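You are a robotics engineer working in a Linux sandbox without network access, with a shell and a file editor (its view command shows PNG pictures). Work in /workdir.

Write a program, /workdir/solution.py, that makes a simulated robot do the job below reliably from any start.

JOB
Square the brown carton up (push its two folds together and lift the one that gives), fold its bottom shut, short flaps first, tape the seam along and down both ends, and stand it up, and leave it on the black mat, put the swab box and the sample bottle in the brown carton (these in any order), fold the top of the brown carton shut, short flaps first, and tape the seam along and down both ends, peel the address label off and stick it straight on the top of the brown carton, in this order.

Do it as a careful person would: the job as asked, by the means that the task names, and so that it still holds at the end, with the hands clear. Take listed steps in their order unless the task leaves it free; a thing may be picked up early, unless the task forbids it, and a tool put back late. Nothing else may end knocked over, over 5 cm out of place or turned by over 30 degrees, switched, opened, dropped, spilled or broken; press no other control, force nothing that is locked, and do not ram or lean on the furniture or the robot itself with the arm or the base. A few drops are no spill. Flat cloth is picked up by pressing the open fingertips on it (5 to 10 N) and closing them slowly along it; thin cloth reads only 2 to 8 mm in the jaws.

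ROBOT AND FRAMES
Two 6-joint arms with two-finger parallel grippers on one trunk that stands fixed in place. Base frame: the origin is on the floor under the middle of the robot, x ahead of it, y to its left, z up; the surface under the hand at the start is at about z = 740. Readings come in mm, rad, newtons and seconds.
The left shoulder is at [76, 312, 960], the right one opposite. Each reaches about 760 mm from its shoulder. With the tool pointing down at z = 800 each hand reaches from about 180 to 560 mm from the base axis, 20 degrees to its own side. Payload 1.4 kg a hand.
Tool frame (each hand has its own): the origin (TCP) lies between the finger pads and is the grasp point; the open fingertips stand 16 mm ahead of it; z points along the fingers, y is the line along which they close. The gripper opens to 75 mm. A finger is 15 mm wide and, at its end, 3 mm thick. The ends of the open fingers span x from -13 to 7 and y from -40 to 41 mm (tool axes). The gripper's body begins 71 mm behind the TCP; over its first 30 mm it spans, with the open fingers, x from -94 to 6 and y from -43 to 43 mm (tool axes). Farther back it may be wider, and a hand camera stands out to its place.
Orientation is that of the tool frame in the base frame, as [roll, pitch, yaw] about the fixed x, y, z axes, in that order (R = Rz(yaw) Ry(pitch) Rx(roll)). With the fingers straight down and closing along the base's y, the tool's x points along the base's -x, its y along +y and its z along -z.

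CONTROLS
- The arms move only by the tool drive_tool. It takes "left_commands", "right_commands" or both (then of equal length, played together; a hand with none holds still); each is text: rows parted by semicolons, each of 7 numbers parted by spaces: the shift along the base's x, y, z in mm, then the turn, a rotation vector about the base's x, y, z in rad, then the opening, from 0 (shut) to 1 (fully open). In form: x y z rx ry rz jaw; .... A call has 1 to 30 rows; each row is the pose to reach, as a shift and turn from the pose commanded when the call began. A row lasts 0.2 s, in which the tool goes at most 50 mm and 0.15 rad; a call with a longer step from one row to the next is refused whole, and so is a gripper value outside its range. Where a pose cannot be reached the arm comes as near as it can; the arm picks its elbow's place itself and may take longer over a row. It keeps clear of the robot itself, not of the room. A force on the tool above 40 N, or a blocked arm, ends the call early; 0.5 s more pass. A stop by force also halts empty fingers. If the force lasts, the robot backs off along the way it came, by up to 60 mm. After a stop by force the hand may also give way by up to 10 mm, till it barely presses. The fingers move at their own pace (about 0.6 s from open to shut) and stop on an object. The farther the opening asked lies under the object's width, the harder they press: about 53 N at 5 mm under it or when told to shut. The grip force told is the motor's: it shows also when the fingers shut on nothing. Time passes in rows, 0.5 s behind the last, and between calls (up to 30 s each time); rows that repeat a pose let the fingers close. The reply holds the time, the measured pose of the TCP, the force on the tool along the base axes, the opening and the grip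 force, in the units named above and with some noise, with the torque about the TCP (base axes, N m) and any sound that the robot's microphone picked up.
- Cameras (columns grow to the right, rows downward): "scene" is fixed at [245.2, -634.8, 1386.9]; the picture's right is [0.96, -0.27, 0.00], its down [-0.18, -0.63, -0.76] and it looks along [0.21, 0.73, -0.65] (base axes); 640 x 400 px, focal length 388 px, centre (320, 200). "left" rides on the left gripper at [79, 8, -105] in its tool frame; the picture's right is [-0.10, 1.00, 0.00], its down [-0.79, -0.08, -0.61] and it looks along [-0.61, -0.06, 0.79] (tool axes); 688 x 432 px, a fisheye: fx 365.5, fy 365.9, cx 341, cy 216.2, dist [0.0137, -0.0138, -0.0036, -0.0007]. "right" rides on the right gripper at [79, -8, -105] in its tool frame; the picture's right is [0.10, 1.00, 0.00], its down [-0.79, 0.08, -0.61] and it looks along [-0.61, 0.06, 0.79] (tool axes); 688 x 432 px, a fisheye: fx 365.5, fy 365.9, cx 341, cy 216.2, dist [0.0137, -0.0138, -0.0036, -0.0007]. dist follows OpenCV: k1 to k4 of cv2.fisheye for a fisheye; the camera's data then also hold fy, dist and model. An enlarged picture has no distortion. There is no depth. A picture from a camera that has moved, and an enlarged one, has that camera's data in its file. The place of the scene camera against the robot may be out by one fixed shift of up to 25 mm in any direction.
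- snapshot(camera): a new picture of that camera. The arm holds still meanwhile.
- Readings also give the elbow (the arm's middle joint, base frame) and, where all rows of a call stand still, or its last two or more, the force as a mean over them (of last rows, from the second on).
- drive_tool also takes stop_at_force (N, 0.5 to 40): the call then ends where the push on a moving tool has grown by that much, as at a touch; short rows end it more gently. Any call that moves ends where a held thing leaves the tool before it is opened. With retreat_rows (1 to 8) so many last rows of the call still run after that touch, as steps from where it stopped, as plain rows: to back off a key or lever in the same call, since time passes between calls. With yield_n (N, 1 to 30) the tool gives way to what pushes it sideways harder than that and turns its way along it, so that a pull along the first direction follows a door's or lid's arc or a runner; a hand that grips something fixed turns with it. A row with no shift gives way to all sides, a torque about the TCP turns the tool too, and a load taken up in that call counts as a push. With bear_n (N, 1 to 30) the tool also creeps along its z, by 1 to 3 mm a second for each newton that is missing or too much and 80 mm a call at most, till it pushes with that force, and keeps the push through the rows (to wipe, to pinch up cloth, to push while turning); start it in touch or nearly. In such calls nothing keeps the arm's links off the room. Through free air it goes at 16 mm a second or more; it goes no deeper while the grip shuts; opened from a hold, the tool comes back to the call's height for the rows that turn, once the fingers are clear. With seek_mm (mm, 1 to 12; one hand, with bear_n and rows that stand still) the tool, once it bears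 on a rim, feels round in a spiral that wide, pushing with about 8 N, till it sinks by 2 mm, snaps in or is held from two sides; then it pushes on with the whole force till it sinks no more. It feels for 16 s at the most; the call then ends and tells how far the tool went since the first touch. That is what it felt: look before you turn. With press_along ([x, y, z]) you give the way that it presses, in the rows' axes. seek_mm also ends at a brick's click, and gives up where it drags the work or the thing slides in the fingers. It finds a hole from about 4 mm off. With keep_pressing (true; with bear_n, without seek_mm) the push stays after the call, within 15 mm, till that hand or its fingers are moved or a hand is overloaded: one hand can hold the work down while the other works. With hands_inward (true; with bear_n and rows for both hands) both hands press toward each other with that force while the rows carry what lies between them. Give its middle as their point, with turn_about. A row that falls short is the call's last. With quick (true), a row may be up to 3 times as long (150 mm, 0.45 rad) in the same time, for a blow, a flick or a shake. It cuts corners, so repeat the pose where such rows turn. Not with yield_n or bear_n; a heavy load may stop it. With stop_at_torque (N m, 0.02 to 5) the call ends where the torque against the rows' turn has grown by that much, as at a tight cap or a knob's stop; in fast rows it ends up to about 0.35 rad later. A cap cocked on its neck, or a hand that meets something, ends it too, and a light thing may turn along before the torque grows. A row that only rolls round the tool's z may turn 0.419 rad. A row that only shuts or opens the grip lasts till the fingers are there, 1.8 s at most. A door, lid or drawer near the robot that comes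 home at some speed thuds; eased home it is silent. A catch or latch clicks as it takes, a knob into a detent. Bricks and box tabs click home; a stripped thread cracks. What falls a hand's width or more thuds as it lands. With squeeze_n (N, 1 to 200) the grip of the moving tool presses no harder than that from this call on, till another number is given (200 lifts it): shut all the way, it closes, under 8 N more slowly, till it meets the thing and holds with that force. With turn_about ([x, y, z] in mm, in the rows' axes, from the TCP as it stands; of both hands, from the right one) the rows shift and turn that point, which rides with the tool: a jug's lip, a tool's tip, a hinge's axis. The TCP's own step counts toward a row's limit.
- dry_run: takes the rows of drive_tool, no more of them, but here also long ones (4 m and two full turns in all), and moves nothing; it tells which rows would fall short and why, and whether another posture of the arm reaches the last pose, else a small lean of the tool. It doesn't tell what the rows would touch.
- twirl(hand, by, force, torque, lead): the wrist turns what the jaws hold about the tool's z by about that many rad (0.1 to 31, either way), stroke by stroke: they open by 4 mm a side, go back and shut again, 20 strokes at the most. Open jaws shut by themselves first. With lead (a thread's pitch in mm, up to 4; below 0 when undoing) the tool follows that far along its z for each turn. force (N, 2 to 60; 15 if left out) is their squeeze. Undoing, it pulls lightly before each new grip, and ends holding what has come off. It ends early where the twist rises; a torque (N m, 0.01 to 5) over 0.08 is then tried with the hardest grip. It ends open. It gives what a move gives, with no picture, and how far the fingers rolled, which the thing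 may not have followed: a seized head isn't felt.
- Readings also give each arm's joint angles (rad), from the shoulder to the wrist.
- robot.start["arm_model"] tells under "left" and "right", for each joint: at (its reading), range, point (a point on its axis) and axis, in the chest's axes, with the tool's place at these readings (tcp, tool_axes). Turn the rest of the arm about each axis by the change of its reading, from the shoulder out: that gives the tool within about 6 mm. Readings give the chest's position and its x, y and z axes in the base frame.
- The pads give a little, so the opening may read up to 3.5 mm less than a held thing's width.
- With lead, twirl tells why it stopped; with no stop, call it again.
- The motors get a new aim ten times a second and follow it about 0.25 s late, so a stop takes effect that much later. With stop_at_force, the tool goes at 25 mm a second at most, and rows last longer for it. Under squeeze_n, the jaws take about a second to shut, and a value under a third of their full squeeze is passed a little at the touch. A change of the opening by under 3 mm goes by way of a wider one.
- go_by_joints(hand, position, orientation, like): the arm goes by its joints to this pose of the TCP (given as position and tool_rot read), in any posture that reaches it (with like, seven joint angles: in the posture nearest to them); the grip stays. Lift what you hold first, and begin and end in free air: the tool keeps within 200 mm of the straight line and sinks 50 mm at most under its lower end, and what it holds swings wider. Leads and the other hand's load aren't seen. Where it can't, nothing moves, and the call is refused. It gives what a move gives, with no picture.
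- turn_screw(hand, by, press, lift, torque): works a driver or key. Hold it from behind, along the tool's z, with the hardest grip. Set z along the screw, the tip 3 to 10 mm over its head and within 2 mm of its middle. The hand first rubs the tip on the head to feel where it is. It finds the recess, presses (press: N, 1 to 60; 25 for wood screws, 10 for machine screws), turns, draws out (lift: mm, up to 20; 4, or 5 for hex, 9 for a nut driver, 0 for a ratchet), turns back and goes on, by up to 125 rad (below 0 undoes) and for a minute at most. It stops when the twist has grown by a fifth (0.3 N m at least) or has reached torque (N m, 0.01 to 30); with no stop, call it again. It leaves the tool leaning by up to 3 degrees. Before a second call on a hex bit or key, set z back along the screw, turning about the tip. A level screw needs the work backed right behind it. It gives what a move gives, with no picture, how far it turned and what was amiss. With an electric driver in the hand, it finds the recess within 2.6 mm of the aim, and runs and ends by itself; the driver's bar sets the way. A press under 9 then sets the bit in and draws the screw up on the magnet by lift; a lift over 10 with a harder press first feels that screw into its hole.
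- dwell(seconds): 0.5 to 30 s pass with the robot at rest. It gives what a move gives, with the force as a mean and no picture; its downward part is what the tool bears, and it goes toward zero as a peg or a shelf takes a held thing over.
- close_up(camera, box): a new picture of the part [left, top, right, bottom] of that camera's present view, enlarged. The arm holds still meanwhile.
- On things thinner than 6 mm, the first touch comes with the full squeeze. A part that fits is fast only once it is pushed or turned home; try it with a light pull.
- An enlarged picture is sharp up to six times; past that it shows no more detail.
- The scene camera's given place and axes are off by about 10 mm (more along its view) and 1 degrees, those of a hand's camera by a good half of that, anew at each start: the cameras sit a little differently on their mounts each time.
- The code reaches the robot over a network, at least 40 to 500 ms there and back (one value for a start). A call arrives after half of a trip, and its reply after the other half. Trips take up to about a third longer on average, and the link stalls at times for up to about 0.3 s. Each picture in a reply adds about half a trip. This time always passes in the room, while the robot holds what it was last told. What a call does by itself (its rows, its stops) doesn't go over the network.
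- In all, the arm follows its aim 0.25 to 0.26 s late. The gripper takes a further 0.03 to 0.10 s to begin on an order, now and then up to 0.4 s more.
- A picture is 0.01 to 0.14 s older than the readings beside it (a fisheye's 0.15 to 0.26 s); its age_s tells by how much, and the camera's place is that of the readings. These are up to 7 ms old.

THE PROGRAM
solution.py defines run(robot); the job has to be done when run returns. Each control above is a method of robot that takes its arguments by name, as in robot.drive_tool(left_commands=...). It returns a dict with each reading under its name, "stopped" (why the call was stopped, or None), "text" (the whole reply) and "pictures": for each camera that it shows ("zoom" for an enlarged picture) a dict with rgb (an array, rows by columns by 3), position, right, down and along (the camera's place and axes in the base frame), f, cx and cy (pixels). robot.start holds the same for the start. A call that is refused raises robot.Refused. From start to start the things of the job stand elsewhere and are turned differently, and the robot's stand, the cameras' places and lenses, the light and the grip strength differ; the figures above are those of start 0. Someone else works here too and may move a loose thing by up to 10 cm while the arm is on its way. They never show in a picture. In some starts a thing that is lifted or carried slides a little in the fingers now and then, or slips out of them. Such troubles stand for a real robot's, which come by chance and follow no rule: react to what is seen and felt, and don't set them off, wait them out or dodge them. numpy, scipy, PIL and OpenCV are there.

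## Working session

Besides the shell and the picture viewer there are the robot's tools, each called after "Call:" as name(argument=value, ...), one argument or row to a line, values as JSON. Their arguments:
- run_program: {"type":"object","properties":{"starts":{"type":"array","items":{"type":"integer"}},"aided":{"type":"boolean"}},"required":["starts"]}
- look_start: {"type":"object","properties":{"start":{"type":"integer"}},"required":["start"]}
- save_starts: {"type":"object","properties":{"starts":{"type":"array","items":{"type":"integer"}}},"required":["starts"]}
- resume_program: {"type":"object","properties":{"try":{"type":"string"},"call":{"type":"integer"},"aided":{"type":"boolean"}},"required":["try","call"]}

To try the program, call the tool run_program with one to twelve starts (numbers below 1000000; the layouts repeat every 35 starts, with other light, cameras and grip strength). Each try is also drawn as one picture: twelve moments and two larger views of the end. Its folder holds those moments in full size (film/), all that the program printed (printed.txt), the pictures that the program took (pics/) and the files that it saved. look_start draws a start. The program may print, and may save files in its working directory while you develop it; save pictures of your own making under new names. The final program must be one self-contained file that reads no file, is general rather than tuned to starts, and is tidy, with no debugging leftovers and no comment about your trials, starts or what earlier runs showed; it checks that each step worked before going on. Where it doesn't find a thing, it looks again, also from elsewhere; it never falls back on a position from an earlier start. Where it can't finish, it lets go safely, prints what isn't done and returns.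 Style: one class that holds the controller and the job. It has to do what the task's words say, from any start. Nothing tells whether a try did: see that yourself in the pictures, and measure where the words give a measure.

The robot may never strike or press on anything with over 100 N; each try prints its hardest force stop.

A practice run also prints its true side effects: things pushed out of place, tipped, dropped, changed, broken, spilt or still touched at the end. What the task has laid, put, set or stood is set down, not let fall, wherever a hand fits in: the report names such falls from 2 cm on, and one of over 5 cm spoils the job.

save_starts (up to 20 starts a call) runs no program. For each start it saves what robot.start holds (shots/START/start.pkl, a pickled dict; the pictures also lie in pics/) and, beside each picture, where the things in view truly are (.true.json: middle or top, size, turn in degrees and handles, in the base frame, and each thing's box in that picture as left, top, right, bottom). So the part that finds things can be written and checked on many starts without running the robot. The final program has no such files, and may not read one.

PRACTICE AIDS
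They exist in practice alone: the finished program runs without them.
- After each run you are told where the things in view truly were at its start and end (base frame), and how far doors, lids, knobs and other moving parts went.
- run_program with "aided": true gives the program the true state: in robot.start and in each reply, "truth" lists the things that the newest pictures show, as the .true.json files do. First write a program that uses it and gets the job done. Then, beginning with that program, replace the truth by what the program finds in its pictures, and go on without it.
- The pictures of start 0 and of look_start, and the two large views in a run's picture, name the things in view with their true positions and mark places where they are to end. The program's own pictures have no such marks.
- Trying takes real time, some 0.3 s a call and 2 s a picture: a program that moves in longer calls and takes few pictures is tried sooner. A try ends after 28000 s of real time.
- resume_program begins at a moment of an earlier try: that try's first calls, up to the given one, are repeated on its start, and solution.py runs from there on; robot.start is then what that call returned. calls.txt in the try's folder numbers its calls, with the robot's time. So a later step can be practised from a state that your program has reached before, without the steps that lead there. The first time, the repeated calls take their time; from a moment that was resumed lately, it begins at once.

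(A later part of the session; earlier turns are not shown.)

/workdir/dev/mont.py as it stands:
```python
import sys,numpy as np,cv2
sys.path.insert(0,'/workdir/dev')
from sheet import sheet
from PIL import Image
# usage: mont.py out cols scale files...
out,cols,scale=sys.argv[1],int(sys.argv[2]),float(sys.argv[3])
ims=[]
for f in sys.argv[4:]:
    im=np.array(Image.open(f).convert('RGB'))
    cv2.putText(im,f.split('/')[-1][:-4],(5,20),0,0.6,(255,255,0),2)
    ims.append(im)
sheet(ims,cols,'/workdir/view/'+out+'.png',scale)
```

```bash
cd /workdir; cat src/c_core.py
```

```text
class Packer:
    """The controller of both arms, and the job."""

    def __init__(self, robot):
        self.robot = robot
        self.rng = np.random.default_rng(0)
        self.arms = {hand: SimpleNamespace(side=side, fix=NO_FIX, jaw=1.0, weight=0.0, balance=ZERO, sag=0.0,
                                           held=None, cargo=np.zeros((0, 4)), colours=[], visited=[], apexes=None)
                     for hand, side in SIDES.items()}
        self.places = {}  # where each thing was last seen
        self.homes = {}  # where it was first picked up
        self.solids = {}  # what the arms keep clear of
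        self.sightings = []  # edges of known outlines in pictures, for the calibration
        self.sighted_flat = None  # where the flat carton lay in them
        self.views = []  # the latest pictures of the carton
        self.sites = {}  # where the carton is taped, by the height of its seam
        self.stage = None  # where the gun lies between its uses
        self.seat = by_the_neck()  # how it sits in the fingers for taping
        self.taped = None  # the height of the seam that has got its tape last
        self.read(robot.start)
        for hand, arm in self.arms.items():
            self.rest(hand)
            picture = robot.start["pictures"][hand]
            p, R = arm.sent
            axes = Rotation.from_matrix(np.c_[picture["right"], picture["down"], picture["along"]]).as_matrix()
            arm.mount = (picture["position"] - p) @ R, R.T @ axes
            lens = [[picture["f"], 0, picture["cx"]], [0, picture["fy"], picture["cy"]], [0, 0, 1]]
            pinhole = [[FOCAL, 0, MIDDLE[0]], [0, FOCAL, MIDDLE[1]], [0, 0, 1]]
            arm.lens = cv2.fisheye.initUndistortRectifyMap(
                np.array(lens), np.array(picture["dist"], float), np.eye(3), np.array(pinhole), (WIDTH, HEIGHT),
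                cv2.CV_32FC1)

    # ------------------------------------------------------------------------- moving

    def call(self, control, **arguments):
        reply = getattr(self.robot, control)(**arguments)
        if "left_tool_rot" in reply:
            self.read(reply)
        return reply

    def read(self, reply):
        self.reply = {key: value for key, value in reply.items() if key != "pictures"}
        for hand, arm in self.arms.items():
            R = Rotation.from_euler("xyz", reply[hand + "_tool_rot"]).as_matrix()
            arm.q = inverse(arm.side, NO_FIX, np.array(reply[hand + "_position"]), R)[0]
            arm.width = reply[hand + "_width"]

    def rest(self, hand):
        """Takes the arm's measured pose as the commanded one."""
        arm = self.arms[hand]
        pose = forward(arm.side, NO_FIX, arm.q)
        arm.sent, arm.ordered, arm.goal, arm.force, arm.bias = (pose.p, pose.R), arm.q, arm.q, ZERO, np.zeros(6)

    def pose(self, hand, q=None):
        arm = self.arms[hand]
        return forward(arm.side, arm.fix, arm.q if q is None else q)

    def where(self, hand, point=TIP):
        pose = self.pose(hand)
        return pose.p + pose.R @ point

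    def joints(self, hand, target):
        arm = self.arms[hand]
        return inverse(arm.side, arm.fix, target.p - target.R @ target.point, target.R)

    def order(self, hand, q, force=ZERO, point=TIP):
        """What the soft joints must be told so as to stand at q, bear their load and press with that force."""
        arm, pose = self.arms[hand], self.pose(hand, q)
        torque = 0
        for push, spot in ((force, point), (arm.weight * Z, arm.balance)):
            lever = (pose.p + pose.R @ spot)[..., None, :] - pose.origins
            torque = torque + (np.cross(pose.axes, lever) * push[..., None, :]).sum(-1)
        return np.clip(q + torque / STIFFNESS + arm.bias, LOWEST + 0.7, HIGHEST - 0.7)

    def drive(self, orders, jaws, hold=0, **options):
        """Plays lists of joint orders and openings, with rows between where a step would be too long."""
        marks = {hand: np.c_[np.vstack([self.arms[hand].ordered, q]), np.r_[self.arms[hand].jaw, jaws[hand]]]
                 for hand, q in orders.items()}
        counts = 1
        for hand, mark in marks.items():
            pose = forward(SIDES[hand], NO_FIX, np.linspace(mark[:-1, :6], mark[1:, :6], 9))
            turns = norm(spin_of((pose.R[1:] @ back(pose.R[:-1])).reshape(-1, 3, 3))).reshape(8, -1)
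            steps = np.maximum(norm(np.diff(pose.p, axis=0)) / 44, turns / 7.8).max(0) * 8
            counts = np.maximum(counts, np.ceil(steps).astype(int))
        times = np.concatenate([k + np.arange(1, n + 1) / n for k, n in enumerate(counts)] + [[len(counts)] * hold])
        heard = ""
        while len(times):
            rows = {hand: vec(*(np.interp(times[:30], np.arange(len(mark)), column) for column in mark.T))
                    for hand, mark in marks.items()}
            poses = {hand: forward(SIDES[hand], NO_FIX, row[:, :6]) for hand, row in rows.items()}
            turns = {hand: np.radians(spin_of(pose.R @ self.arms[hand].sent[1].T)) for hand, pose in poses.items()}
            count = min(np.argmax(np.r_[norm(turn) > 2.4, True]) for turn in turns.values())
            for hand, pose in poses.items():
                arm = self.arms[hand]
                table = np.c_[pose.p - arm.sent[0], turns[hand], rows[hand][:, 6]][:count]
                options[hand + "_commands"] = ";".join(" ".join("%.5f" % x for x in row) for row in table)
            reply = self.call("drive_tool", **options)
            for hand, pose in poses.items():
                arm = self.arms[hand]
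                arm.sent = pose.p[count - 1], pose.R[count - 1]
                arm.ordered, arm.jaw = rows[hand][count - 1, :6], rows[hand][count - 1, 6]
            if reply["stopped"] or "out of reach" in reply["text"]:
                for hand in marks:
                    self.rest(hand)
                raise RuntimeError("a move was cut short: %s" % (reply["stopped"] or "out of reach"))
            heard += "".join(line for line in reply["text"].splitlines() if line.startswith("heard"))
            times = times[count:]
        return heard

    def move(self, speed=30, hold=0, **ways):
        """Moves the hands in straight lines through their aims, at so many mm a row."""
        ways = {hand: way if isinstance(way, list) else [way] for hand, way in ways.items()}
        orders, jaws = {hand: [] for hand in ways}, {hand: [self.arms[hand].jaw] for hand in ways}
        state = {hand: (self.arms[hand].goal, self.arms[hand].force) for hand in ways}
        for leg in range(max(map(len, ways.values()))):
            spans, count = {}, 1
            for hand, way in ways.items():
                target, pose = way[min(leg, len(way) - 1)], self.pose(hand, state[hand][0])
                shift, turn = target.p - pose.p - pose.R @ target.point, spin_of(target.R @ pose.R.T)
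                spans[hand] = target, shift, turn
                count = max(count, norm(shift) / speed, norm(turn) / 6, norm(target.force - state[hand][1]) / 6)
            to_go = np.linspace(1, 0, int(np.ceil(count)) + 1)[1:, None]
            for hand, (target, shift, turn) in spans.items():
                q, slack = self.joints(hand, aim(target.p - to_go * shift, spin(-to_go * turn) @ target.R,
                                                 point=target.point))
                if slack.min() < -1:
                    raise RuntimeError("the %s hand cannot reach %s" % (hand, target.p.round()))
                force = target.force + to_go * (state[hand][1] - target.force)
                orders[hand] += list(self.order(hand, q, force, target.point))
                jaw = jaws[hand][-1] if target.jaw is None else target.jaw
                jaws[hand] += list(jaw + to_go[:, 0] * (jaws[hand][-1] - jaw))
                state[hand] = q[-1], target.force
        for hand in ways:
            self.arms[hand].goal, self.arms[hand].force = state[hand]
        return self.drive(orders, {hand: jaw[1:] for hand, jaw in jaws.items()}, hold)

    def lag(self, hand, point=TIP):
        """From where the point of the tool is to where it should be."""
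        goal = self.pose(hand, self.arms[hand].goal)
        return goal.p + goal.R @ point - self.where(hand, point)

    def trim(self, hand, point=TIP, touching=None, gain=0.8):
        """Makes the next orders allow for the lag, except along the direction of a touch."""
        arm = self.arms[hand]
        if touching is None:
            arm.bias = arm.bias + gain * (arm.goal - arm.q)
        else:
            lag, goal = self.lag(hand, point), self.pose(hand, arm.goal)
            lag = lag - touching * (lag @ touching)
            arm.bias = arm.bias + gain * (inverse(arm.side, arm.fix, goal.p + lag, goal.R)[0] - arm.goal)

    def reach(self, speed=20, within=1.5, **targets):
        """Moves through free air and corrects until the hands are there."""
        for _ in range(4):
            self.move(speed, 1, **targets)
            if all(norm(self.lag(hand, target.point)) < within for hand, target in targets.items()):
                return
            for hand in targets:
                self.trim(hand)

    def grip(self, hand, jaw, squeeze=200):
        """Only opens or shuts the fingers; gives the opening in mm."""
        def drive():
            self.drive({hand: [self.arms[hand].ordered]}, {hand: [jaw]}, 5 if jaw == 0 else 2, squeeze_n=squeeze)

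        if not self.attempt(drive):
            drive()
        return self.arms[hand].width

    # ------------------------------------------------------------------------- planning

    def balls(self, hand, q=None, jaw=None, bare=False):
        """The balls that fill an arm and, unless bare, what it carries."""
        arm = self.arms[hand]
        own = hand_balls(arm.jaw if jaw is None else jaw)
        return arm_balls(self.pose(hand, q), own if bare else np.vstack([arm.cargo, own]))

    def obstacles(self, ignore=()):
        return [box for name, boxes in self.solids.items() if name not in ignore for box in boxes]

    def room(self, hand, q, jaw=None, ignore=()):
        """The gap between the arm in these postures and the table, the things, itself and the other arm."""
        arm, (centres, radii) = self.arms[hand], self.balls(hand, q, jaw, "fingers" in ignore)
        gap = box_gap(centres[..., :-2, :], radii[:-2], [PLATFORM, *self.obstacles(ignore)])
        bulky = radii > (9 if "fingers" in ignore else 0)
        gap = np.minimum(gap, (centres[..., 2] - radii)[..., bulky].min(-1) - MAT_TOP)
        gap = np.minimum(gap, norm(centres[..., UPPER_ARM_BALLS, :] - centres[..., CAMERA_BALL, None, :]).min(-1) - 58)
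        if "fingers" not in ignore:
            gap = np.minimum(gap, box_gap(centres[..., MOTOR_BALLS, :], 55, self.obstacles(ignore)))
            if arm.sag:
                sagged = centres[..., :len(arm.cargo), :] - arm.sag * norm(arm.cargo[:, :3])[:, None] * Z
                gap = np.minimum(gap, box_gap(sagged, arm.cargo[:, 3], self.obstacles(ignore)))
        if "arm" not in ignore:
            side, other = SIDES[hand], OTHER[hand]
            gap = np.minimum(gap, ball_gap(centres, radii, *self.balls(other)) - 12)
            gap = np.minimum(gap, ball_gap(*link_balls(side, q), *link_balls(-side, self.arms[other].q)) - 32)
        return gap

    def route(self, hand, goal, jaw, hints, wide, leash):
        """Postures that lead to the goal, so wide of everything, by a lazy search of a random road map.

        The hand strays from the box between its start and its goal by no more than the leash.
        """
        arm = self.arms[hand]
        ends = np.array([arm.goal, goal])
        pose = self.pose(hand, ends)

        def room(q):
            stray = np.abs(self.pose(hand, q).p - pose.p.mean(0)) - np.ptp(pose.p, axis=0) / 2
            return np.minimum(self.room(hand, q, jaw), wide + leash - stray.max(-1))

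        clear = [inverse(arm.side, arm.fix, pose.p + way * far, pose.R)
                 for way in (Z, -pose.R[..., 2], unit(Z - pose.R[..., 2])) for far in (30, 70, 120, 180)]
        between = np.linspace(*ends, 110) + self.rng.normal(size=(110, 6)) * (25, 0, 0, 0, 20, 15)
        between[:, 1:4] = self.rng.uniform((-50, 35, -25), (45, 125, 84), (110, 3))
        near = np.linspace(*ends, 70) + self.rng.normal(size=(70, 6)) * 13 - (0, 10, 5, 0, 0, 0)
        nodes = np.vstack([q[slack > 3] for q, slack in clear] + [between, near, *hints])
        nodes = nodes.clip(LOWEST + (4, 4, 36, 4, 12, 4), HIGHEST - (4, 4, 4, 4, 12, 4))
        nodes = np.vstack([ends, nodes[room(nodes) > wide / 2]])
        start_gaps = room(ends)
        cost = cdist(nodes * SWEEP, nodes * SWEEP) + 60
        checked = set()
        for _ in range(500):
            distance, before = dijkstra(cost, indices=1, return_predecessors=True)
            if distance[0] > 1e5:
                break
            path = [0]
            while path[-1] != 1:
                path.append(before[path[-1]])
            for i, j in zip(path, path[1:]):
                if (i, j) not in checked:
                    q = np.linspace(nodes[i], nodes[j], int(cost[i, j] / 22))
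                    needed = np.minimum(wide, (start_gaps - 2 + wide / 150 * cdist(q * SWEEP, ends * SWEEP)).min(1))
                    if (room(q) < needed).any():
                        cost[i, j] = cost[j, i] = np.inf
                        break
                    checked.add((i, j))
            else:
                return nodes[path[1:]]
        return None

    def paced(self, hand, start, end, jaw):
        """Rows from one posture to another: short near both ends, near obstacles, and where the arm is stretched.

        A held thing is carried briskly, since its weight turns it in the fingers as time goes by.
        """
        length, shares = norm((end - start) * SWEEP), np.linspace(0, 1, 41)
        q = np.linspace(start, end, 41)
        paces = np.min([self.room(hand, q, jaw), 2 * q[:, 2] - 55, 22 + length * (0.5 - np.abs(shares - 0.5)) / 2], 0)
        paces = np.minimum(paces[1:], paces[:-1]).clip(170 if self.arms[hand].held else 18, 170)
        rows = np.r_[0, np.cumsum(length / 40 / paces)]
        shares = np.interp(np.linspace(0, rows[-1], 2 + int(rows[-1]))[1:], rows, shares)
        return start + shares[:, None] * (end - start)

    def travel(self, hand, goal, jaw=None, hints=(), hold=0):
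        """Takes one arm round all obstacles to a posture or an aim."""
        arm = self.arms[hand]
        if isinstance(goal, SimpleNamespace):
            jaw, (goal, slack) = goal.jaw, self.joints(hand, goal)
            if slack < -1:
                raise RuntimeError("the %s hand cannot reach its next pose" % hand)
        jaw = arm.jaw if jaw is None else jaw
        if arm.held and jaw > 0:
            raise RuntimeError("the %s hand is not free" % hand)
        opening = arm.width / 75 if arm.held else jaw
        leashed = [(38, 110), (30, 150), (22, 150)] if arm.held else []
        for wide, leash in leashed + [(wide, np.inf) for wide in (22, 22, 14, 8, 3)]:
            path = self.route(hand, goal, opening, hints, wide, leash)
            if path is not None:
                break
        else:
            raise RuntimeError("the %s hand finds no free way" % hand)
        marks = np.vstack([arm.goal, path])
        shutting = [arm.goal] * 3 * bool(jaw < arm.jaw - 0.3)
        path = np.vstack(shutting + [self.paced(hand, start, end, opening) for start, end in zip(marks, path)])
        arm.goal, arm.force, arm.bias = goal, ZERO, np.zeros(6)
        self.drive({hand: self.order(hand, path)}, {hand: [jaw] * len(path)}, hold)
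        return marks

    def park(self, hand):
        """Draws the arm back to its own side, above the robot's platform."""
        posture = vec(10 * SIDES[hand], -22, 118, 74, 0, 0)
        if (self.arms[hand].goal != posture).any():
            self.travel(hand, posture)

    def bring(self, **targets):
        """Takes both hands to their aims, one after the other."""
        for hand, other in (("left", "right"), ("right", "left")):
            if self.room(hand, self.joints(hand, targets[hand])[0], ignore=[*self.solids, "fingers"]) > 15:
                self.travel(hand, targets[hand])
                self.travel(other, targets[other])
                return
        self.park("right")
        self.travel("left", targets["left"])
        self.travel("right", targets["right"])

    def leeway(self, ways, ignore=(), other_arm=False, work=()):
        """For each variant of the hands' aims: the least of the room round the arms and thrice the joints' slack.

        The work is solids that only the fingers may come near.
        """
        worst = np.inf
        for hand, way in ways.items():
            for target in way:
                q, slack = self.joints(hand, target)
                room = self.room(hand, q, target.jaw, ["fingers", *ignore] + ["arm"] * (not other_arm))
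                worst = np.minimum(worst, np.minimum(3 * slack - 10 * (slack < 0), room))
                if work:
                    centres, radii = self.balls(hand, q, target.jaw)
                    worst = np.minimum(worst, box_gap(centres[..., radii > 8, :], radii[radii > 8], work))
        return worst

    def apart(self, aims):
        """The gap between the two arms at these aims."""
        left, right = (self.joints(hand, aims[hand])[0] for hand in SIDES)
        return np.minimum(paired_gap(*self.balls("left", left, 0), *self.balls("right", right, 0)),
                          paired_gap(*link_balls(1, left), *link_balls(-1, right)) - 20)

    def choose(self, leeway, liked, low, high, enough=25, thorough=False):
        """Of a plan's settings within bounds, those with enough leeway that lie nearest to the liked ones."""
        liked, low, high = (np.array(values, float) for values in (liked, low, high))

        def score(settings):
            inside = settings.clip(low, high)
            cost = (((settings - liked) / (high - low + 1e-6)) ** 2).sum(1)
            return np.minimum(leeway(*inside.T), enough) - 12 * cost

        effort = (1800, 10) if thorough else (500, 7)
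        best = climb(score, (low + high) / 2, (high - low) / 2, self.rng, *effort)[0].clip(low, high)
        return best, float(leeway(*best[:, None])[0])

    # ------------------------------------------------------------------------- seeing

    def eye(self, hand, q, fix=None):
        """The pose of a hand's camera."""
        arm = self.arms[hand]
        fix = arm.fix if fix is None else fix
        pose, (p, R) = forward(arm.side, fix, q), nudged(arm.mount, fix[12:])
        return pose.p + pose.R @ p, pose.R @ R

    def develop(self, hand, picture):
        """Redraws a picture without distortion, in colours taken against the table's, with the arms masked."""
        arm = self.arms[hand]
        rgb = cv2.remap(np.asarray(picture["rgb"], np.float32), *arm.lens, cv2.INTER_LINEAR, borderValue=(-999,) * 3)
        outside = rgb[..., 0] < 0
        rgb = np.maximum(rgb, 0)
        tone = np.log(cv2.GaussianBlur(rgb, (0, 0), 0.9) + 2)
        tones = np.stack([tone[..., 0] - tone[..., 1], tone[..., 1] - tone[..., 2], tone.mean(2)])
        own = np.zeros((HEIGHT, WIDTH), np.uint8)
        parts = [[(x, side * (arm.width / 2 + out), z)
                  for z, ends, thick in sections for x in ends for out in (0, thick)]
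                 for side in (1, -1)
                 for sections in (((17, (-6, 8), 3), (-10, (-25, 8), 7)), ((-10, (-25, 8), 7), (-58, (-60, 4), 27)))]
        for part in parts + [grid((-94, 6), (-50, 50), (-61, -63))]:
            pixels = project(nudged(arm.mount, arm.fix[12:]), np.array(part, float))
            cv2.fillConvexPoly(own, cv2.convexHull(pixels.astype(np.int32)), 1)
        grey = np.median(tones[:, (own > 0) & ~outside][:, ::7], 1)
        few = tones[:, ~outside][:, ::23]
        pale = (np.abs(few[0] + few[1] - grey[0] - grey[1] - 0.08) < 0.13) & (few[2] > np.percentile(few[2], 72))
        if pale.mean() > 0.03:
            arm.colours.append(np.median(few[:, pale], 1))
        tones -= np.median(arm.colours or [grey + (0.02, 0.08, 1.2)], 0)[:, None, None]
        hidden = cv2.dilate(own | outside, np.ones((9, 9) if arm.apexes is not None else (27, 27), np.uint8))
        eye = self.eye(hand, arm.q)
        centres, radii = self.balls(OTHER[hand], bare=True)
        for pixel, centre, radius in zip(project(eye, centres), (centres - eye[0]) @ eye[1], radii):
            if centre[2] > 0.35 * norm(centre):
                size = FOCAL * (radius + 10) * norm(centre) / centre[2] ** 2
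                cv2.circle(hidden, (int(pixel[0]), int(pixel[1])), int(size), 1, -1)
        return SimpleNamespace(hand=hand, q=arm.q, eye=eye, rgb=rgb.round().astype(np.uint8),
                               tones=tones.astype(np.float16), hidden=hidden > 0, sums={})

    def register(self, view, names, reaches=(10, 5, 3), spread=(4, 1)):
        """Fits a picture's camera pose to the edges of the mat or the flat carton, and notes them."""
        change, spread = np.zeros(6), np.repeat(spread, 3)
        for reach in reaches:
            parts = []
            for name in names:
                points, normals, kind, noise = RIMS[name]
                place = self.places[name]
                found, planes = find_edges(view, nudged(view.eye, change), at(place, points),
                                           normals @ rz(place[2]).T, kind, reach)
                count = found.sum()
                parts.append((points[found], at(place, points[found]), planes[found], np.full(count, noise),
                              np.full(count, name == "flat")))
            points, spots, planes, noise, on_flat = (np.concatenate(column) for column in zip(*parts))
            if len(points) < 20:
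                return False
            for _ in range(4):
                miss, slope = slopes(lambda x: misfit(nudged(view.eye, x), spots, planes) / noise, change)
                weighted = slope.T / (1 + (miss / (0.22 * reach)) ** 2)
                change = change - np.linalg.solve(weighted @ slope + np.diag(spread ** -2.0),
                                                  weighted @ miss + change / spread ** 2)
        good = np.flatnonzero(np.abs(miss) < 0.9)
        if len(good) < max(20, 0.6 * len(miss)):
            return False
        view.eye = nudged(view.eye, change)
        keep = self.rng.permutation(good)[:48]
        play = slope[keep] * PLAY
        whiten = np.linalg.inv(np.linalg.cholesky(np.eye(len(keep)) + play @ play.T)) / noise[keep]
        self.sightings.append(SimpleNamespace(hand=view.hand, q=view.q, points=points[keep], planes=planes[keep],
                                              on_flat=on_flat[keep], whiten=whiten))
        return True

    def calibrate(self, flat_place):
        """Fits both arms' fixes and the mat's place to all sightings; gives the place of the sighted flat carton."""
        hands = list(self.arms)
        groups = [[s for s in self.sightings if s.hand == hand] for hand in hands]
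        sizes = [len(s.points) for group in groups for s in group]

        def misses(x):
            parts, tips = [], []
            for hand, group, fix in zip(hands, groups, x[:36].reshape(2, 18)):
                if group:
                    eyes = zip(*self.eye(hand, np.array([s.q for s in group]), fix))
                    on_mat, on_flat = (rz(x[k + 2]).T for k in (36, 39))
                    for s, (p, R) in zip(group, eyes):
                        spots = np.where(s.on_flat[:, None], s.points @ on_flat + (x[39], x[40], 0),
                                         s.points @ on_mat + (x[36], x[37], 0))
                        parts.append(s.whiten @ (FOCAL * (unit((spots - p) @ R) * s.planes).sum(1)))
                arm = self.arms[hand]
                if arm.apexes is not None:
                    tips.append((project(nudged(arm.mount, fix[12:]), APEXES) - arm.apexes).ravel())
            return np.concatenate(parts + tips + [x[:36] / np.tile(FIX_SPREAD, 2), [x[38] / 2]])

        x = np.r_[self.arms["left"].fix, self.arms["right"].fix, self.places["mat"], flat_place]
        for _ in range(4):
            miss, slope = slopes(misses, x)
            errors = np.array([(part ** 2).sum() for part in np.split(miss, np.cumsum(sizes))[:-1]])
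            weights = np.ones(len(miss))
            weights[:sum(sizes)] = np.repeat(1 / (1 + errors / max(30, 3 * np.median(errors))), sizes)
            weighted = slope.T * weights
            step = np.linalg.solve(weighted @ slope + 1e-6 * np.eye(len(x)), weighted @ miss)
            x = x - step
            if np.abs(step).max() < 0.3:
                break
        self.arms["left"].fix, self.arms["right"].fix, self.places["mat"] = x[:18], x[18:36], x[36:39]
        return x[39:]

    def snap(self, hand):
        return self.develop(hand, self.call("snapshot", camera=hand)["pictures"][hand])

    def vantage(self, hand, target, distance, steep, inward, novelty):
        """A posture from which the camera has a free sight of the target, not far off and not used before."""
        arm, count = self.arms[hand], 4000
        facing = rz(-arm.side * self.rng.uniform(*inward, count)) @ ry(self.rng.uniform(*steep, count) - 90) @ DOWN
        eyes = target - facing[..., 2] * self.rng.uniform(*distance, (count, 1))
        R = facing @ rz(self.rng.uniform(-180, 180, count)) @ ry(22)
        q, slack = inverse(arm.side, arm.fix, eyes - R @ arm.mount[0], R)
        usable = (slack > 6) & (np.abs(q[:, 4]) < 65)
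        q, eyes = q[usable], eyes[usable]
        cost = norm((q - arm.q) * SWEEP)
        if arm.visited:
            cost -= novelty * cdist(q, arm.visited).min(1).clip(0, 60)
        others, sizes = self.balls(OTHER[hand], bare=True)
        screens = [box for box in self.obstacles() if box_gap(target[None], 25, [box]) > 0]
        for batch in np.array_split(np.argsort(cost), 1 + len(cost) // 50):
            sight = np.linspace(eyes[batch], np.broadcast_to(target, (len(batch), 3)), 12, axis=1)[:, :-1]
            free = (self.room(hand, q[batch], 1) > 30) & (ball_gap(sight, np.linspace(20, 90, 11), others, sizes) > 0)
            free &= box_gap(sight, 15, screens) > 0
            if free.any():
                arm.visited.append(q[batch[free.argmax()]])
                return arm.visited[-1]
        return None

    def peer(self, hand, target, distance=(290, 400), steep=(50, 88), inward=(-180, 180), novelty=6):
        """Goes where the target can be seen and takes a picture; inward is the heading toward the other arm's side."""
        for ease in (0, 0, 0.3, 1, 2):
            goal = self.vantage(hand, target, distance + vec(0, 80 * ease), (steep + ease * vec(-10, 12)).clip(30, 88),
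                                inward + ease * vec(-40, 40), novelty)
            if goal is not None:
                self.travel(hand, goal, 1, hold=1)
                return self.snap(hand)
            self.park(OTHER[hand])
        raise RuntimeError("the %s camera finds no free view" % hand)

    def look(self, hand, target, **options):
        """A picture of the target whose camera pose is fitted to the mat, which also refines the calibration."""
        view = self.peer(hand, target, **options)
        if self.register(view, ["mat"]):
            self.sighted_flat = self.calibrate(self.sighted_flat)
        return view

    def fit(self, views, shape, near, spread, first=1200, likely=lambda places: 1):
        """The place near another where a shape fits the pictures best, and its score."""
        best = climb(lambda places: match(views, shape, places) * likely(places), np.asarray(near, float), spread,
                     self.rng, first)
        for view in views:
            view.sums.clear()
        return best

    def note(self, name, place, corners=None):
        """Remembers where a thing is, also as an obstacle."""
        self.places[name] = place
        self.solids[name] = [solid(place, part) for part in (BULK[name] if corners is None else [corners])]

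    def find_apexes(self, hand, views):
        """Finds the open fingertips in the pictures: they are what stays dark in all."""
        arm = self.arms[hand]
        light = np.max([np.tensordot(vec(2, 2, 1), view.tones, 1) for view in views], 0)
        apexes = []
        for column, row in project(arm.mount, APEXES).astype(int):
            patch = cv2.resize(light[row - 30:row + 50, column - 40:column + 40], None, fx=4, fy=4)
            dark = np.percentile(patch[240:], 15)
            parts = cv2.connectedComponents((patch < dark + 0.55).astype(np.uint8))[1]
            rows, columns = np.nonzero(parts == np.bincount(parts[-1], minlength=2)[1:].argmax() + 1)
            if not len(rows) or rows.min() < 8 or (rows < rows.min() + 40).sum() > 2000:
                return
            apexes.append((column - 40.4 + columns[rows < rows.min() + 6].mean() / 4, row - 30.4 + rows.min() / 4))
        if (np.abs(np.diff(apexes - project(arm.mount, APEXES), axis=0)) < (20, 7)).all():
            arm.apexes = np.array(apexes)
```

View /workdir/runs/109_start171/film.png

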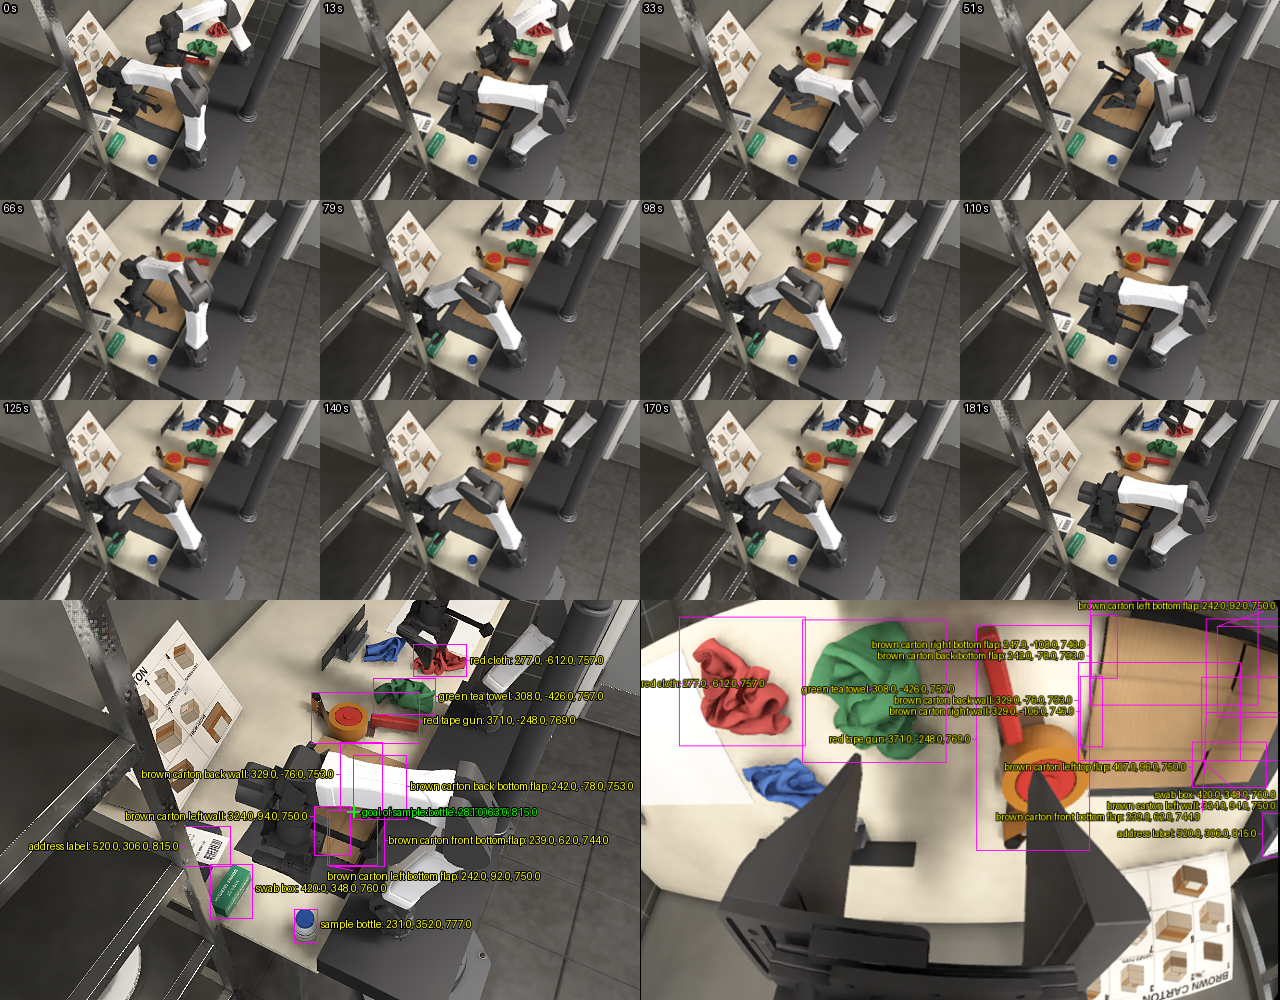

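```bash
cd /workdir; cat src/a_base.py | sed -n 1,260p; python3 dev/mont.py a 2 0.9 runs/109_start171/v01_locate_box.jpg runs/109_start171/v02_locate_box.jpg; head -50 runs/109_start171/calls.txt | cut -c1-200
```

```text
"""Squares, tapes, fills and labels a carton with two arms, guided by the hand cameras.

Lengths are in mm, angles in degrees and forces in N.  The arms' readings are off by some
degrees, so every picture also serves to calibrate them against the edges of the mat.  A place
is (x, y, yaw) on the table.  The carton is worked on with its seam along the base's y.
"""
from types import SimpleNamespace

import cv2
import numpy as np
from scipy.sparse.csgraph import dijkstra
from scipy.spatial.distance import cdist
from scipy.spatial.transform import Rotation

# ----------------------------------------------------------------------------- geometry

X, Y, Z = np.eye(3)
ZERO = np.zeros(3)
DOWN = np.diag([-1.0, 1.0, -1.0])


def vec(*parts):
    return np.stack(np.broadcast_arrays(*parts), -1).astype(float)


def norm(v):
    return np.linalg.norm(v, axis=-1)


def unit(v):
    return v / (norm(v)[..., None] + 1e-12)


def sin(angle):
    return np.sin(np.radians(angle))


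def cos(angle):
    return np.cos(np.radians(angle))


def atan(y, x):
    return np.degrees(np.arctan2(y, x))


def wrap(angle, period=360):
    return (angle + period / 2) % period - period / 2


def about(axis, angle):
    R = np.zeros(np.shape(angle) + (3, 3))
    i, j = (axis + 1) % 3, (axis + 2) % 3
    R[..., axis, axis] = 1
    R[..., i, i] = R[..., j, j] = cos(angle)
    R[..., j, i], R[..., i, j] = sin(angle), -sin(angle)
    return R


def rx(angle):
    return about(0, angle)


def ry(angle):
    return about(1, angle)


def rz(angle):
    return about(2, angle)


def spin(vector):
    return Rotation.from_rotvec(np.radians(vector)).as_matrix()


def spin_of(R):
    return np.degrees(Rotation.from_matrix(R).as_rotvec())


def back(R):
    return np.swapaxes(R, -1, -2)


def grid(*axes):
    return np.stack(np.meshgrid(*axes, indexing="ij"), -1).reshape(-1, len(axes)).astype(float)


def at(place, point):
    """Where a point of a thing lies when the thing is at that place."""
    place = np.asarray(place, float)
    return place * (1, 1, 0) + (rz(place[..., 2]) @ np.asarray(point, float)[..., None])[..., 0]


def block(length, width, low, high, x=0.0, y=0.0):
    """Corners of a box: the lower ring, then the upper ring."""
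    ring = [(x + a * length / 2, y + b * width / 2) for a, b in ((-1, -1), (1, -1), (1, 1), (-1, 1))]
    return np.array([(*corner, z) for z in (low, high) for corner in ring])


def drum(radius, low, high, x=0.0, y=0.0):
    ring = np.arange(0, 360, 30)
    return np.vstack([vec(x + 1.02 * radius * cos(ring), y + 1.02 * radius * sin(ring), z) for z in (low, high)])


def solid(place, corners):
    """The box round these corners, as an obstacle: centre, half sizes, axes."""
    low, high = corners.reshape(-1, 3).min(0), corners.reshape(-1, 3).max(0)
    return at(place, (low + high) / 2), (high - low) / 2, rz(place[2])


def box_gap(centres, radii, solids):
    """The least gap between a set of balls (last axis) and the solids."""
    gap = np.full(centres.shape[:-2], np.inf)
    for middle, half, axes in solids:
        out = np.abs((centres - middle) @ axes) - half
        distance = norm(np.maximum(out, 0)) + np.minimum(out.max(-1), 0)
        gap = np.minimum(gap, (distance - radii).min(-1))
    return gap


def ball_gap(centres, radii, others, sizes):
    """The least gap between a set of balls (last axis) and other balls."""
    return ((cdist(centres.reshape(-1, 3), others) - sizes).min(1).reshape(centres.shape[:-1]) - radii).min(-1)


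def paired_gap(centres, radii, others, sizes):
    """The same where the other balls, too, come in many sets."""
    squares = (centres ** 2).sum(-1)[..., None] + (others ** 2).sum(-1)[..., None, :] - 2 * centres @ back(others)
    return (np.sqrt(np.abs(squares)) - radii[:, None] - sizes).min((-1, -2))


def climb(score, centre, spread, rng, first=1200, rounds=11):
    """Maximises a score of many guesses at once, by a narrowing random search."""
    spread = np.asarray(spread, float)
    guesses = np.vstack([centre, centre + spread * rng.uniform(-1, 1, (first, len(spread)))])
    for step in 0.2 * 0.62 ** np.arange(rounds):
        best = guesses[np.argsort(-score(guesses))[:10]]
        moved = np.repeat(best, 10, axis=0) + step * spread * rng.normal(size=(100, len(spread)))
        guesses = np.vstack([best, moved])
    scores = score(guesses)
    return guesses[scores.argmax()], scores.max()


def slopes(function, x):
    value = function(x)
    return value, np.stack([(function(x + step) - value) / 0.01 for step in 0.01 * np.eye(len(x))], 1)


# ----------------------------------------------------------------------------- the arms

SIDES = {"left": 1, "right": -1}
OTHER = {"left": "right", "right": "left"}
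LOWEST = np.array([-140.0, -88, 2, -88, -88, -118])
HIGHEST = np.array([140.0, 118, 175, 88, 88, 118])
STIFFNESS = np.array([300, 350, 350, 14, 13, 8]) * 1000 * np.pi / 180  # N mm a degree
SWEEP = np.array([7, 7, 6, 4, 3, 2])  # about how far a degree of each joint moves the hand
UPPER_ARM, FOREARM, FOREARM_BEND, WRIST = 264.0, 252.2, 13.76, 74.0
FLANGE = vec(44, 0, 166.5)  # from the wrist's centre to the TCP
TIP = vec(1.5, 0, 16)  # the middle of the shut fingertips
CORNER = vec(7, 0, 16)  # their corner at the camera's side
APEXES = vec(6, (-39, 39), 14.5)  # the open fingertips' outermost corners, as the camera sees them
NO_FIX = np.zeros(18)  # a fix holds joint offsets, the foot's shift and turn, the camera's shift and turn
FIX_SPREAD = np.repeat([2.5, 3, 0.8, 6, 0.8], [6, 3, 3, 3, 3])
CAMERA_BALL, MOTOR_BALLS, UPPER_ARM_BALLS = -18, slice(-15, -13), slice(-7, -2)  # among the balls that fill an arm
PLAY = np.repeat([1.0, 0.25], 3)  # what a fix cannot tell of a camera's pose


def forward(side, fix, q):
    """The tool's pose (p, R), the joints' origins and their axes."""
    a, b, c, d, e, f = np.moveaxis(q + fix[:6], -1, 0)
    swing = spin(fix[9:12]) @ rz(a)
    wrist = swing @ ry(b + c + d - 180)
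    R = wrist @ rx(e) @ DOWN @ rz(f)
    foot = vec(60, 300 * side, 960) + fix[6:9] + 0 * swing[..., 0]
    shoulder = foot + 20 * swing[..., 0]
    elbow = shoulder + UPPER_ARM * (swing @ ry(b))[..., 2]
    knuckle = elbow + FOREARM * (swing @ ry(b + c - FOREARM_BEND))[..., 2]
    centre = knuckle - WRIST * wrist[..., 2]
    axes = [swing[..., 2]] + [swing[..., 1]] * 3 + [wrist[..., 0], R[..., 2]]
    origins = [foot, shoulder, elbow, knuckle, centre, centre]
    return SimpleNamespace(p=centre + R @ FLANGE, R=R, origins=np.stack(origins, -2), axes=np.stack(axes, -2))


def inverse(side, fix, p, R):
    """The joint readings for a tool pose, and how many degrees they keep from their limits."""
    foot = spin(fix[9:12])
    centre = (p - R @ FLANGE - vec(60, 300 * side, 960) - fix[6:9]) @ foot
    a = atan(centre[..., 1], centre[..., 0])
    local = back(foot @ rz(a)) @ R
    e = np.degrees(np.arcsin(np.clip(local[..., 1, 2], -1, 1)))
    pitch = wrap(atan(-local[..., 0, 2], -local[..., 2, 2]) + 60) - 60
    roll = back(ry(pitch) @ rx(e) @ DOWN) @ local
    out = np.hypot(centre[..., 0], centre[..., 1]) - 20 + WRIST * sin(pitch)
    up = centre[..., 2] + WRIST * cos(pitch)
    fold = (out ** 2 + up ** 2 - UPPER_ARM ** 2 - FOREARM ** 2) / (2 * UPPER_ARM * FOREARM)
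    bend = np.degrees(np.arccos(np.clip(fold, -1, 1)))
    b = atan(out, up) - atan(FOREARM * sin(bend), UPPER_ARM + FOREARM * cos(bend))
    c = bend + FOREARM_BEND
    q = vec(a, b, c, pitch + 180 - b - c, e, atan(roll[..., 1, 0], roll[..., 0, 0])) - fix[:6]
    slack = np.minimum(q - LOWEST, HIGHEST - q).min(-1)
    unstretched = 0.985 - fold  # a nearly straight arm sways
    return q, np.minimum(slack, np.minimum(150 * unstretched, 65 * unstretched))


def hand_balls(jaw):
    """Balls (x, y, z, radius) that fill the gripper and its camera, in the tool's frame."""
    fingers = ((13, -2, 5, 2.5), (0, -13, 4, 4), (-18, -27, 3, 5.5), (-36, -40, 0, 8), (-52, -70, -2, 11))
    balls = [(x, side * (37.5 * jaw + radius), z, radius)
             for side in (1, -1) for z, low, high, radius in fingers
             for x in np.linspace(low, high, 2 + (high - low > 25))]
    balls += [(x, y, -76, 17) for x in (-79, -54, -29, -4) for y in (-27, 0, 27)]
    balls += [(-40, 0, z, 30) for z in (-110, -145)] + [(-78, 0, -100, 16)]
    balls += [(x, 0, -125, 9) for x in (10, 35, 60)] + [(93, 0, -122, 18)]
    return np.array(balls, float)


def arm_balls(pose, held):
    """Centres and radii of balls that fill an arm in these poses, from the hand to the foot."""
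    foot, shoulder, elbow, knuckle, centre = np.moveaxis(pose.origins[..., :5, :], -2, 0)
    links = ((centre, centre - 20 * pose.axes[..., 5, :], 34, 2), (knuckle, centre + 50 * pose.axes[..., 4, :], 34, 2),
             (elbow, knuckle, 40, 6), (shoulder, elbow, 42, 5), (foot - 50 * Z, shoulder, 50, 2))
    centres = [pose.p[..., None, :] + held[:, :3] @ back(pose.R)]
    centres += [np.linspace(start, end, count, axis=-2) for start, end, _, count in links]
    radii = [held[:, 3]] + [np.full(count, radius) for _, _, radius, count in links]
    return np.concatenate(centres, -2), np.concatenate(radii)


def link_balls(side, q):
    """The arm's links where the robot takes them to be when it keeps its arms apart."""
    return arm_balls(forward(side, NO_FIX, q), np.zeros((0, 4)))


def aim(p, R, jaw=None, force=ZERO, point=TIP):
    """A pose to go to: a point of the tool at p, where it presses with that force."""
    return SimpleNamespace(p=np.asarray(p, float), R=R, jaw=jaw, force=np.asarray(force, float), point=point)


def on(place, p, R, jaw=None, force=ZERO, point=TIP):
    """An aim given in the frame of a thing at that place."""
    return aim(at(place, p), rz(place[..., 2]) @ R, jaw, at(place * Z, force), point)


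def shifted(target, by, jaw=None):
    return aim(target.p + by, target.R, target.jaw if jaw is None else jaw, ZERO, target.point)


def pressing(target, force):
    return aim(target.p, target.R, target.jaw, force, target.point)


def outward(p, side):
    return (p - vec(60, 300 * side, 0)) * (1, 1, 0)


def leant(R, p, side, angle):
    """The axes of a hand at p when it leans back toward its shoulder."""
    return spin(np.cross(unit(outward(p, side)), Z) * angle[..., None]) @ R


def over(target, side, height, jaw=None):
    """The aim drawn back along the fingers; far from the shoulder, an upright hand also leans back."""
1 0.3 s snapshot
2 7.2 s drive_tool
3 9.2 s drive_tool
4 9.6 s snapshot
5 13.3 s drive_tool
6 13.8 s snapshot
7 17.2 s drive_tool
8 17.7 s snapshot
9 22.1 s drive_tool
10 22.5 s snapshot
11 27.6 s drive_tool
12 33.0 s drive_tool
13 33.5 s snapshot
14 36.5 s drive_tool
15 36.9 s snapshot
16 42.2 s drive_tool
17 42.6 s snapshot
18 46.3 s drive_tool
19 46.7 s snapshot
20 51.4 s drive_tool
21 51.8 s snapshot
22 54.7 s drive_tool
23 55.1 s snapshot
24 60.8 s drive_tool
25 66.5 s drive_tool
26 70.8 s drive_tool
27 71.3 s snapshot
28 73.3 s drive_tool
29 74.7 s drive_tool
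30 76.0 s drive_tool
31 76.4 s snapshot
32 78.0 s drive_tool
33 79.1 s drive_tool
34 80.3 s drive_tool
35 84.7 s drive_tool
36 85.9 s drive_tool
37 87.5 s drive_tool
38 92.5 s drive_tool
39 92.9 s snapshot
40 95.0 s drive_tool
41 96.3 s drive_tool
42 97.7 s drive_tool
43 99.0 s drive_tool
44 99.4 s snapshot
45 101.0 s drive_tool
46 102.1 s drive_tool
47 103.3 s drive_tool
48 107.5 s drive_tool
49 108.6 s drive_tool
50 110.2 s drive_tool
```

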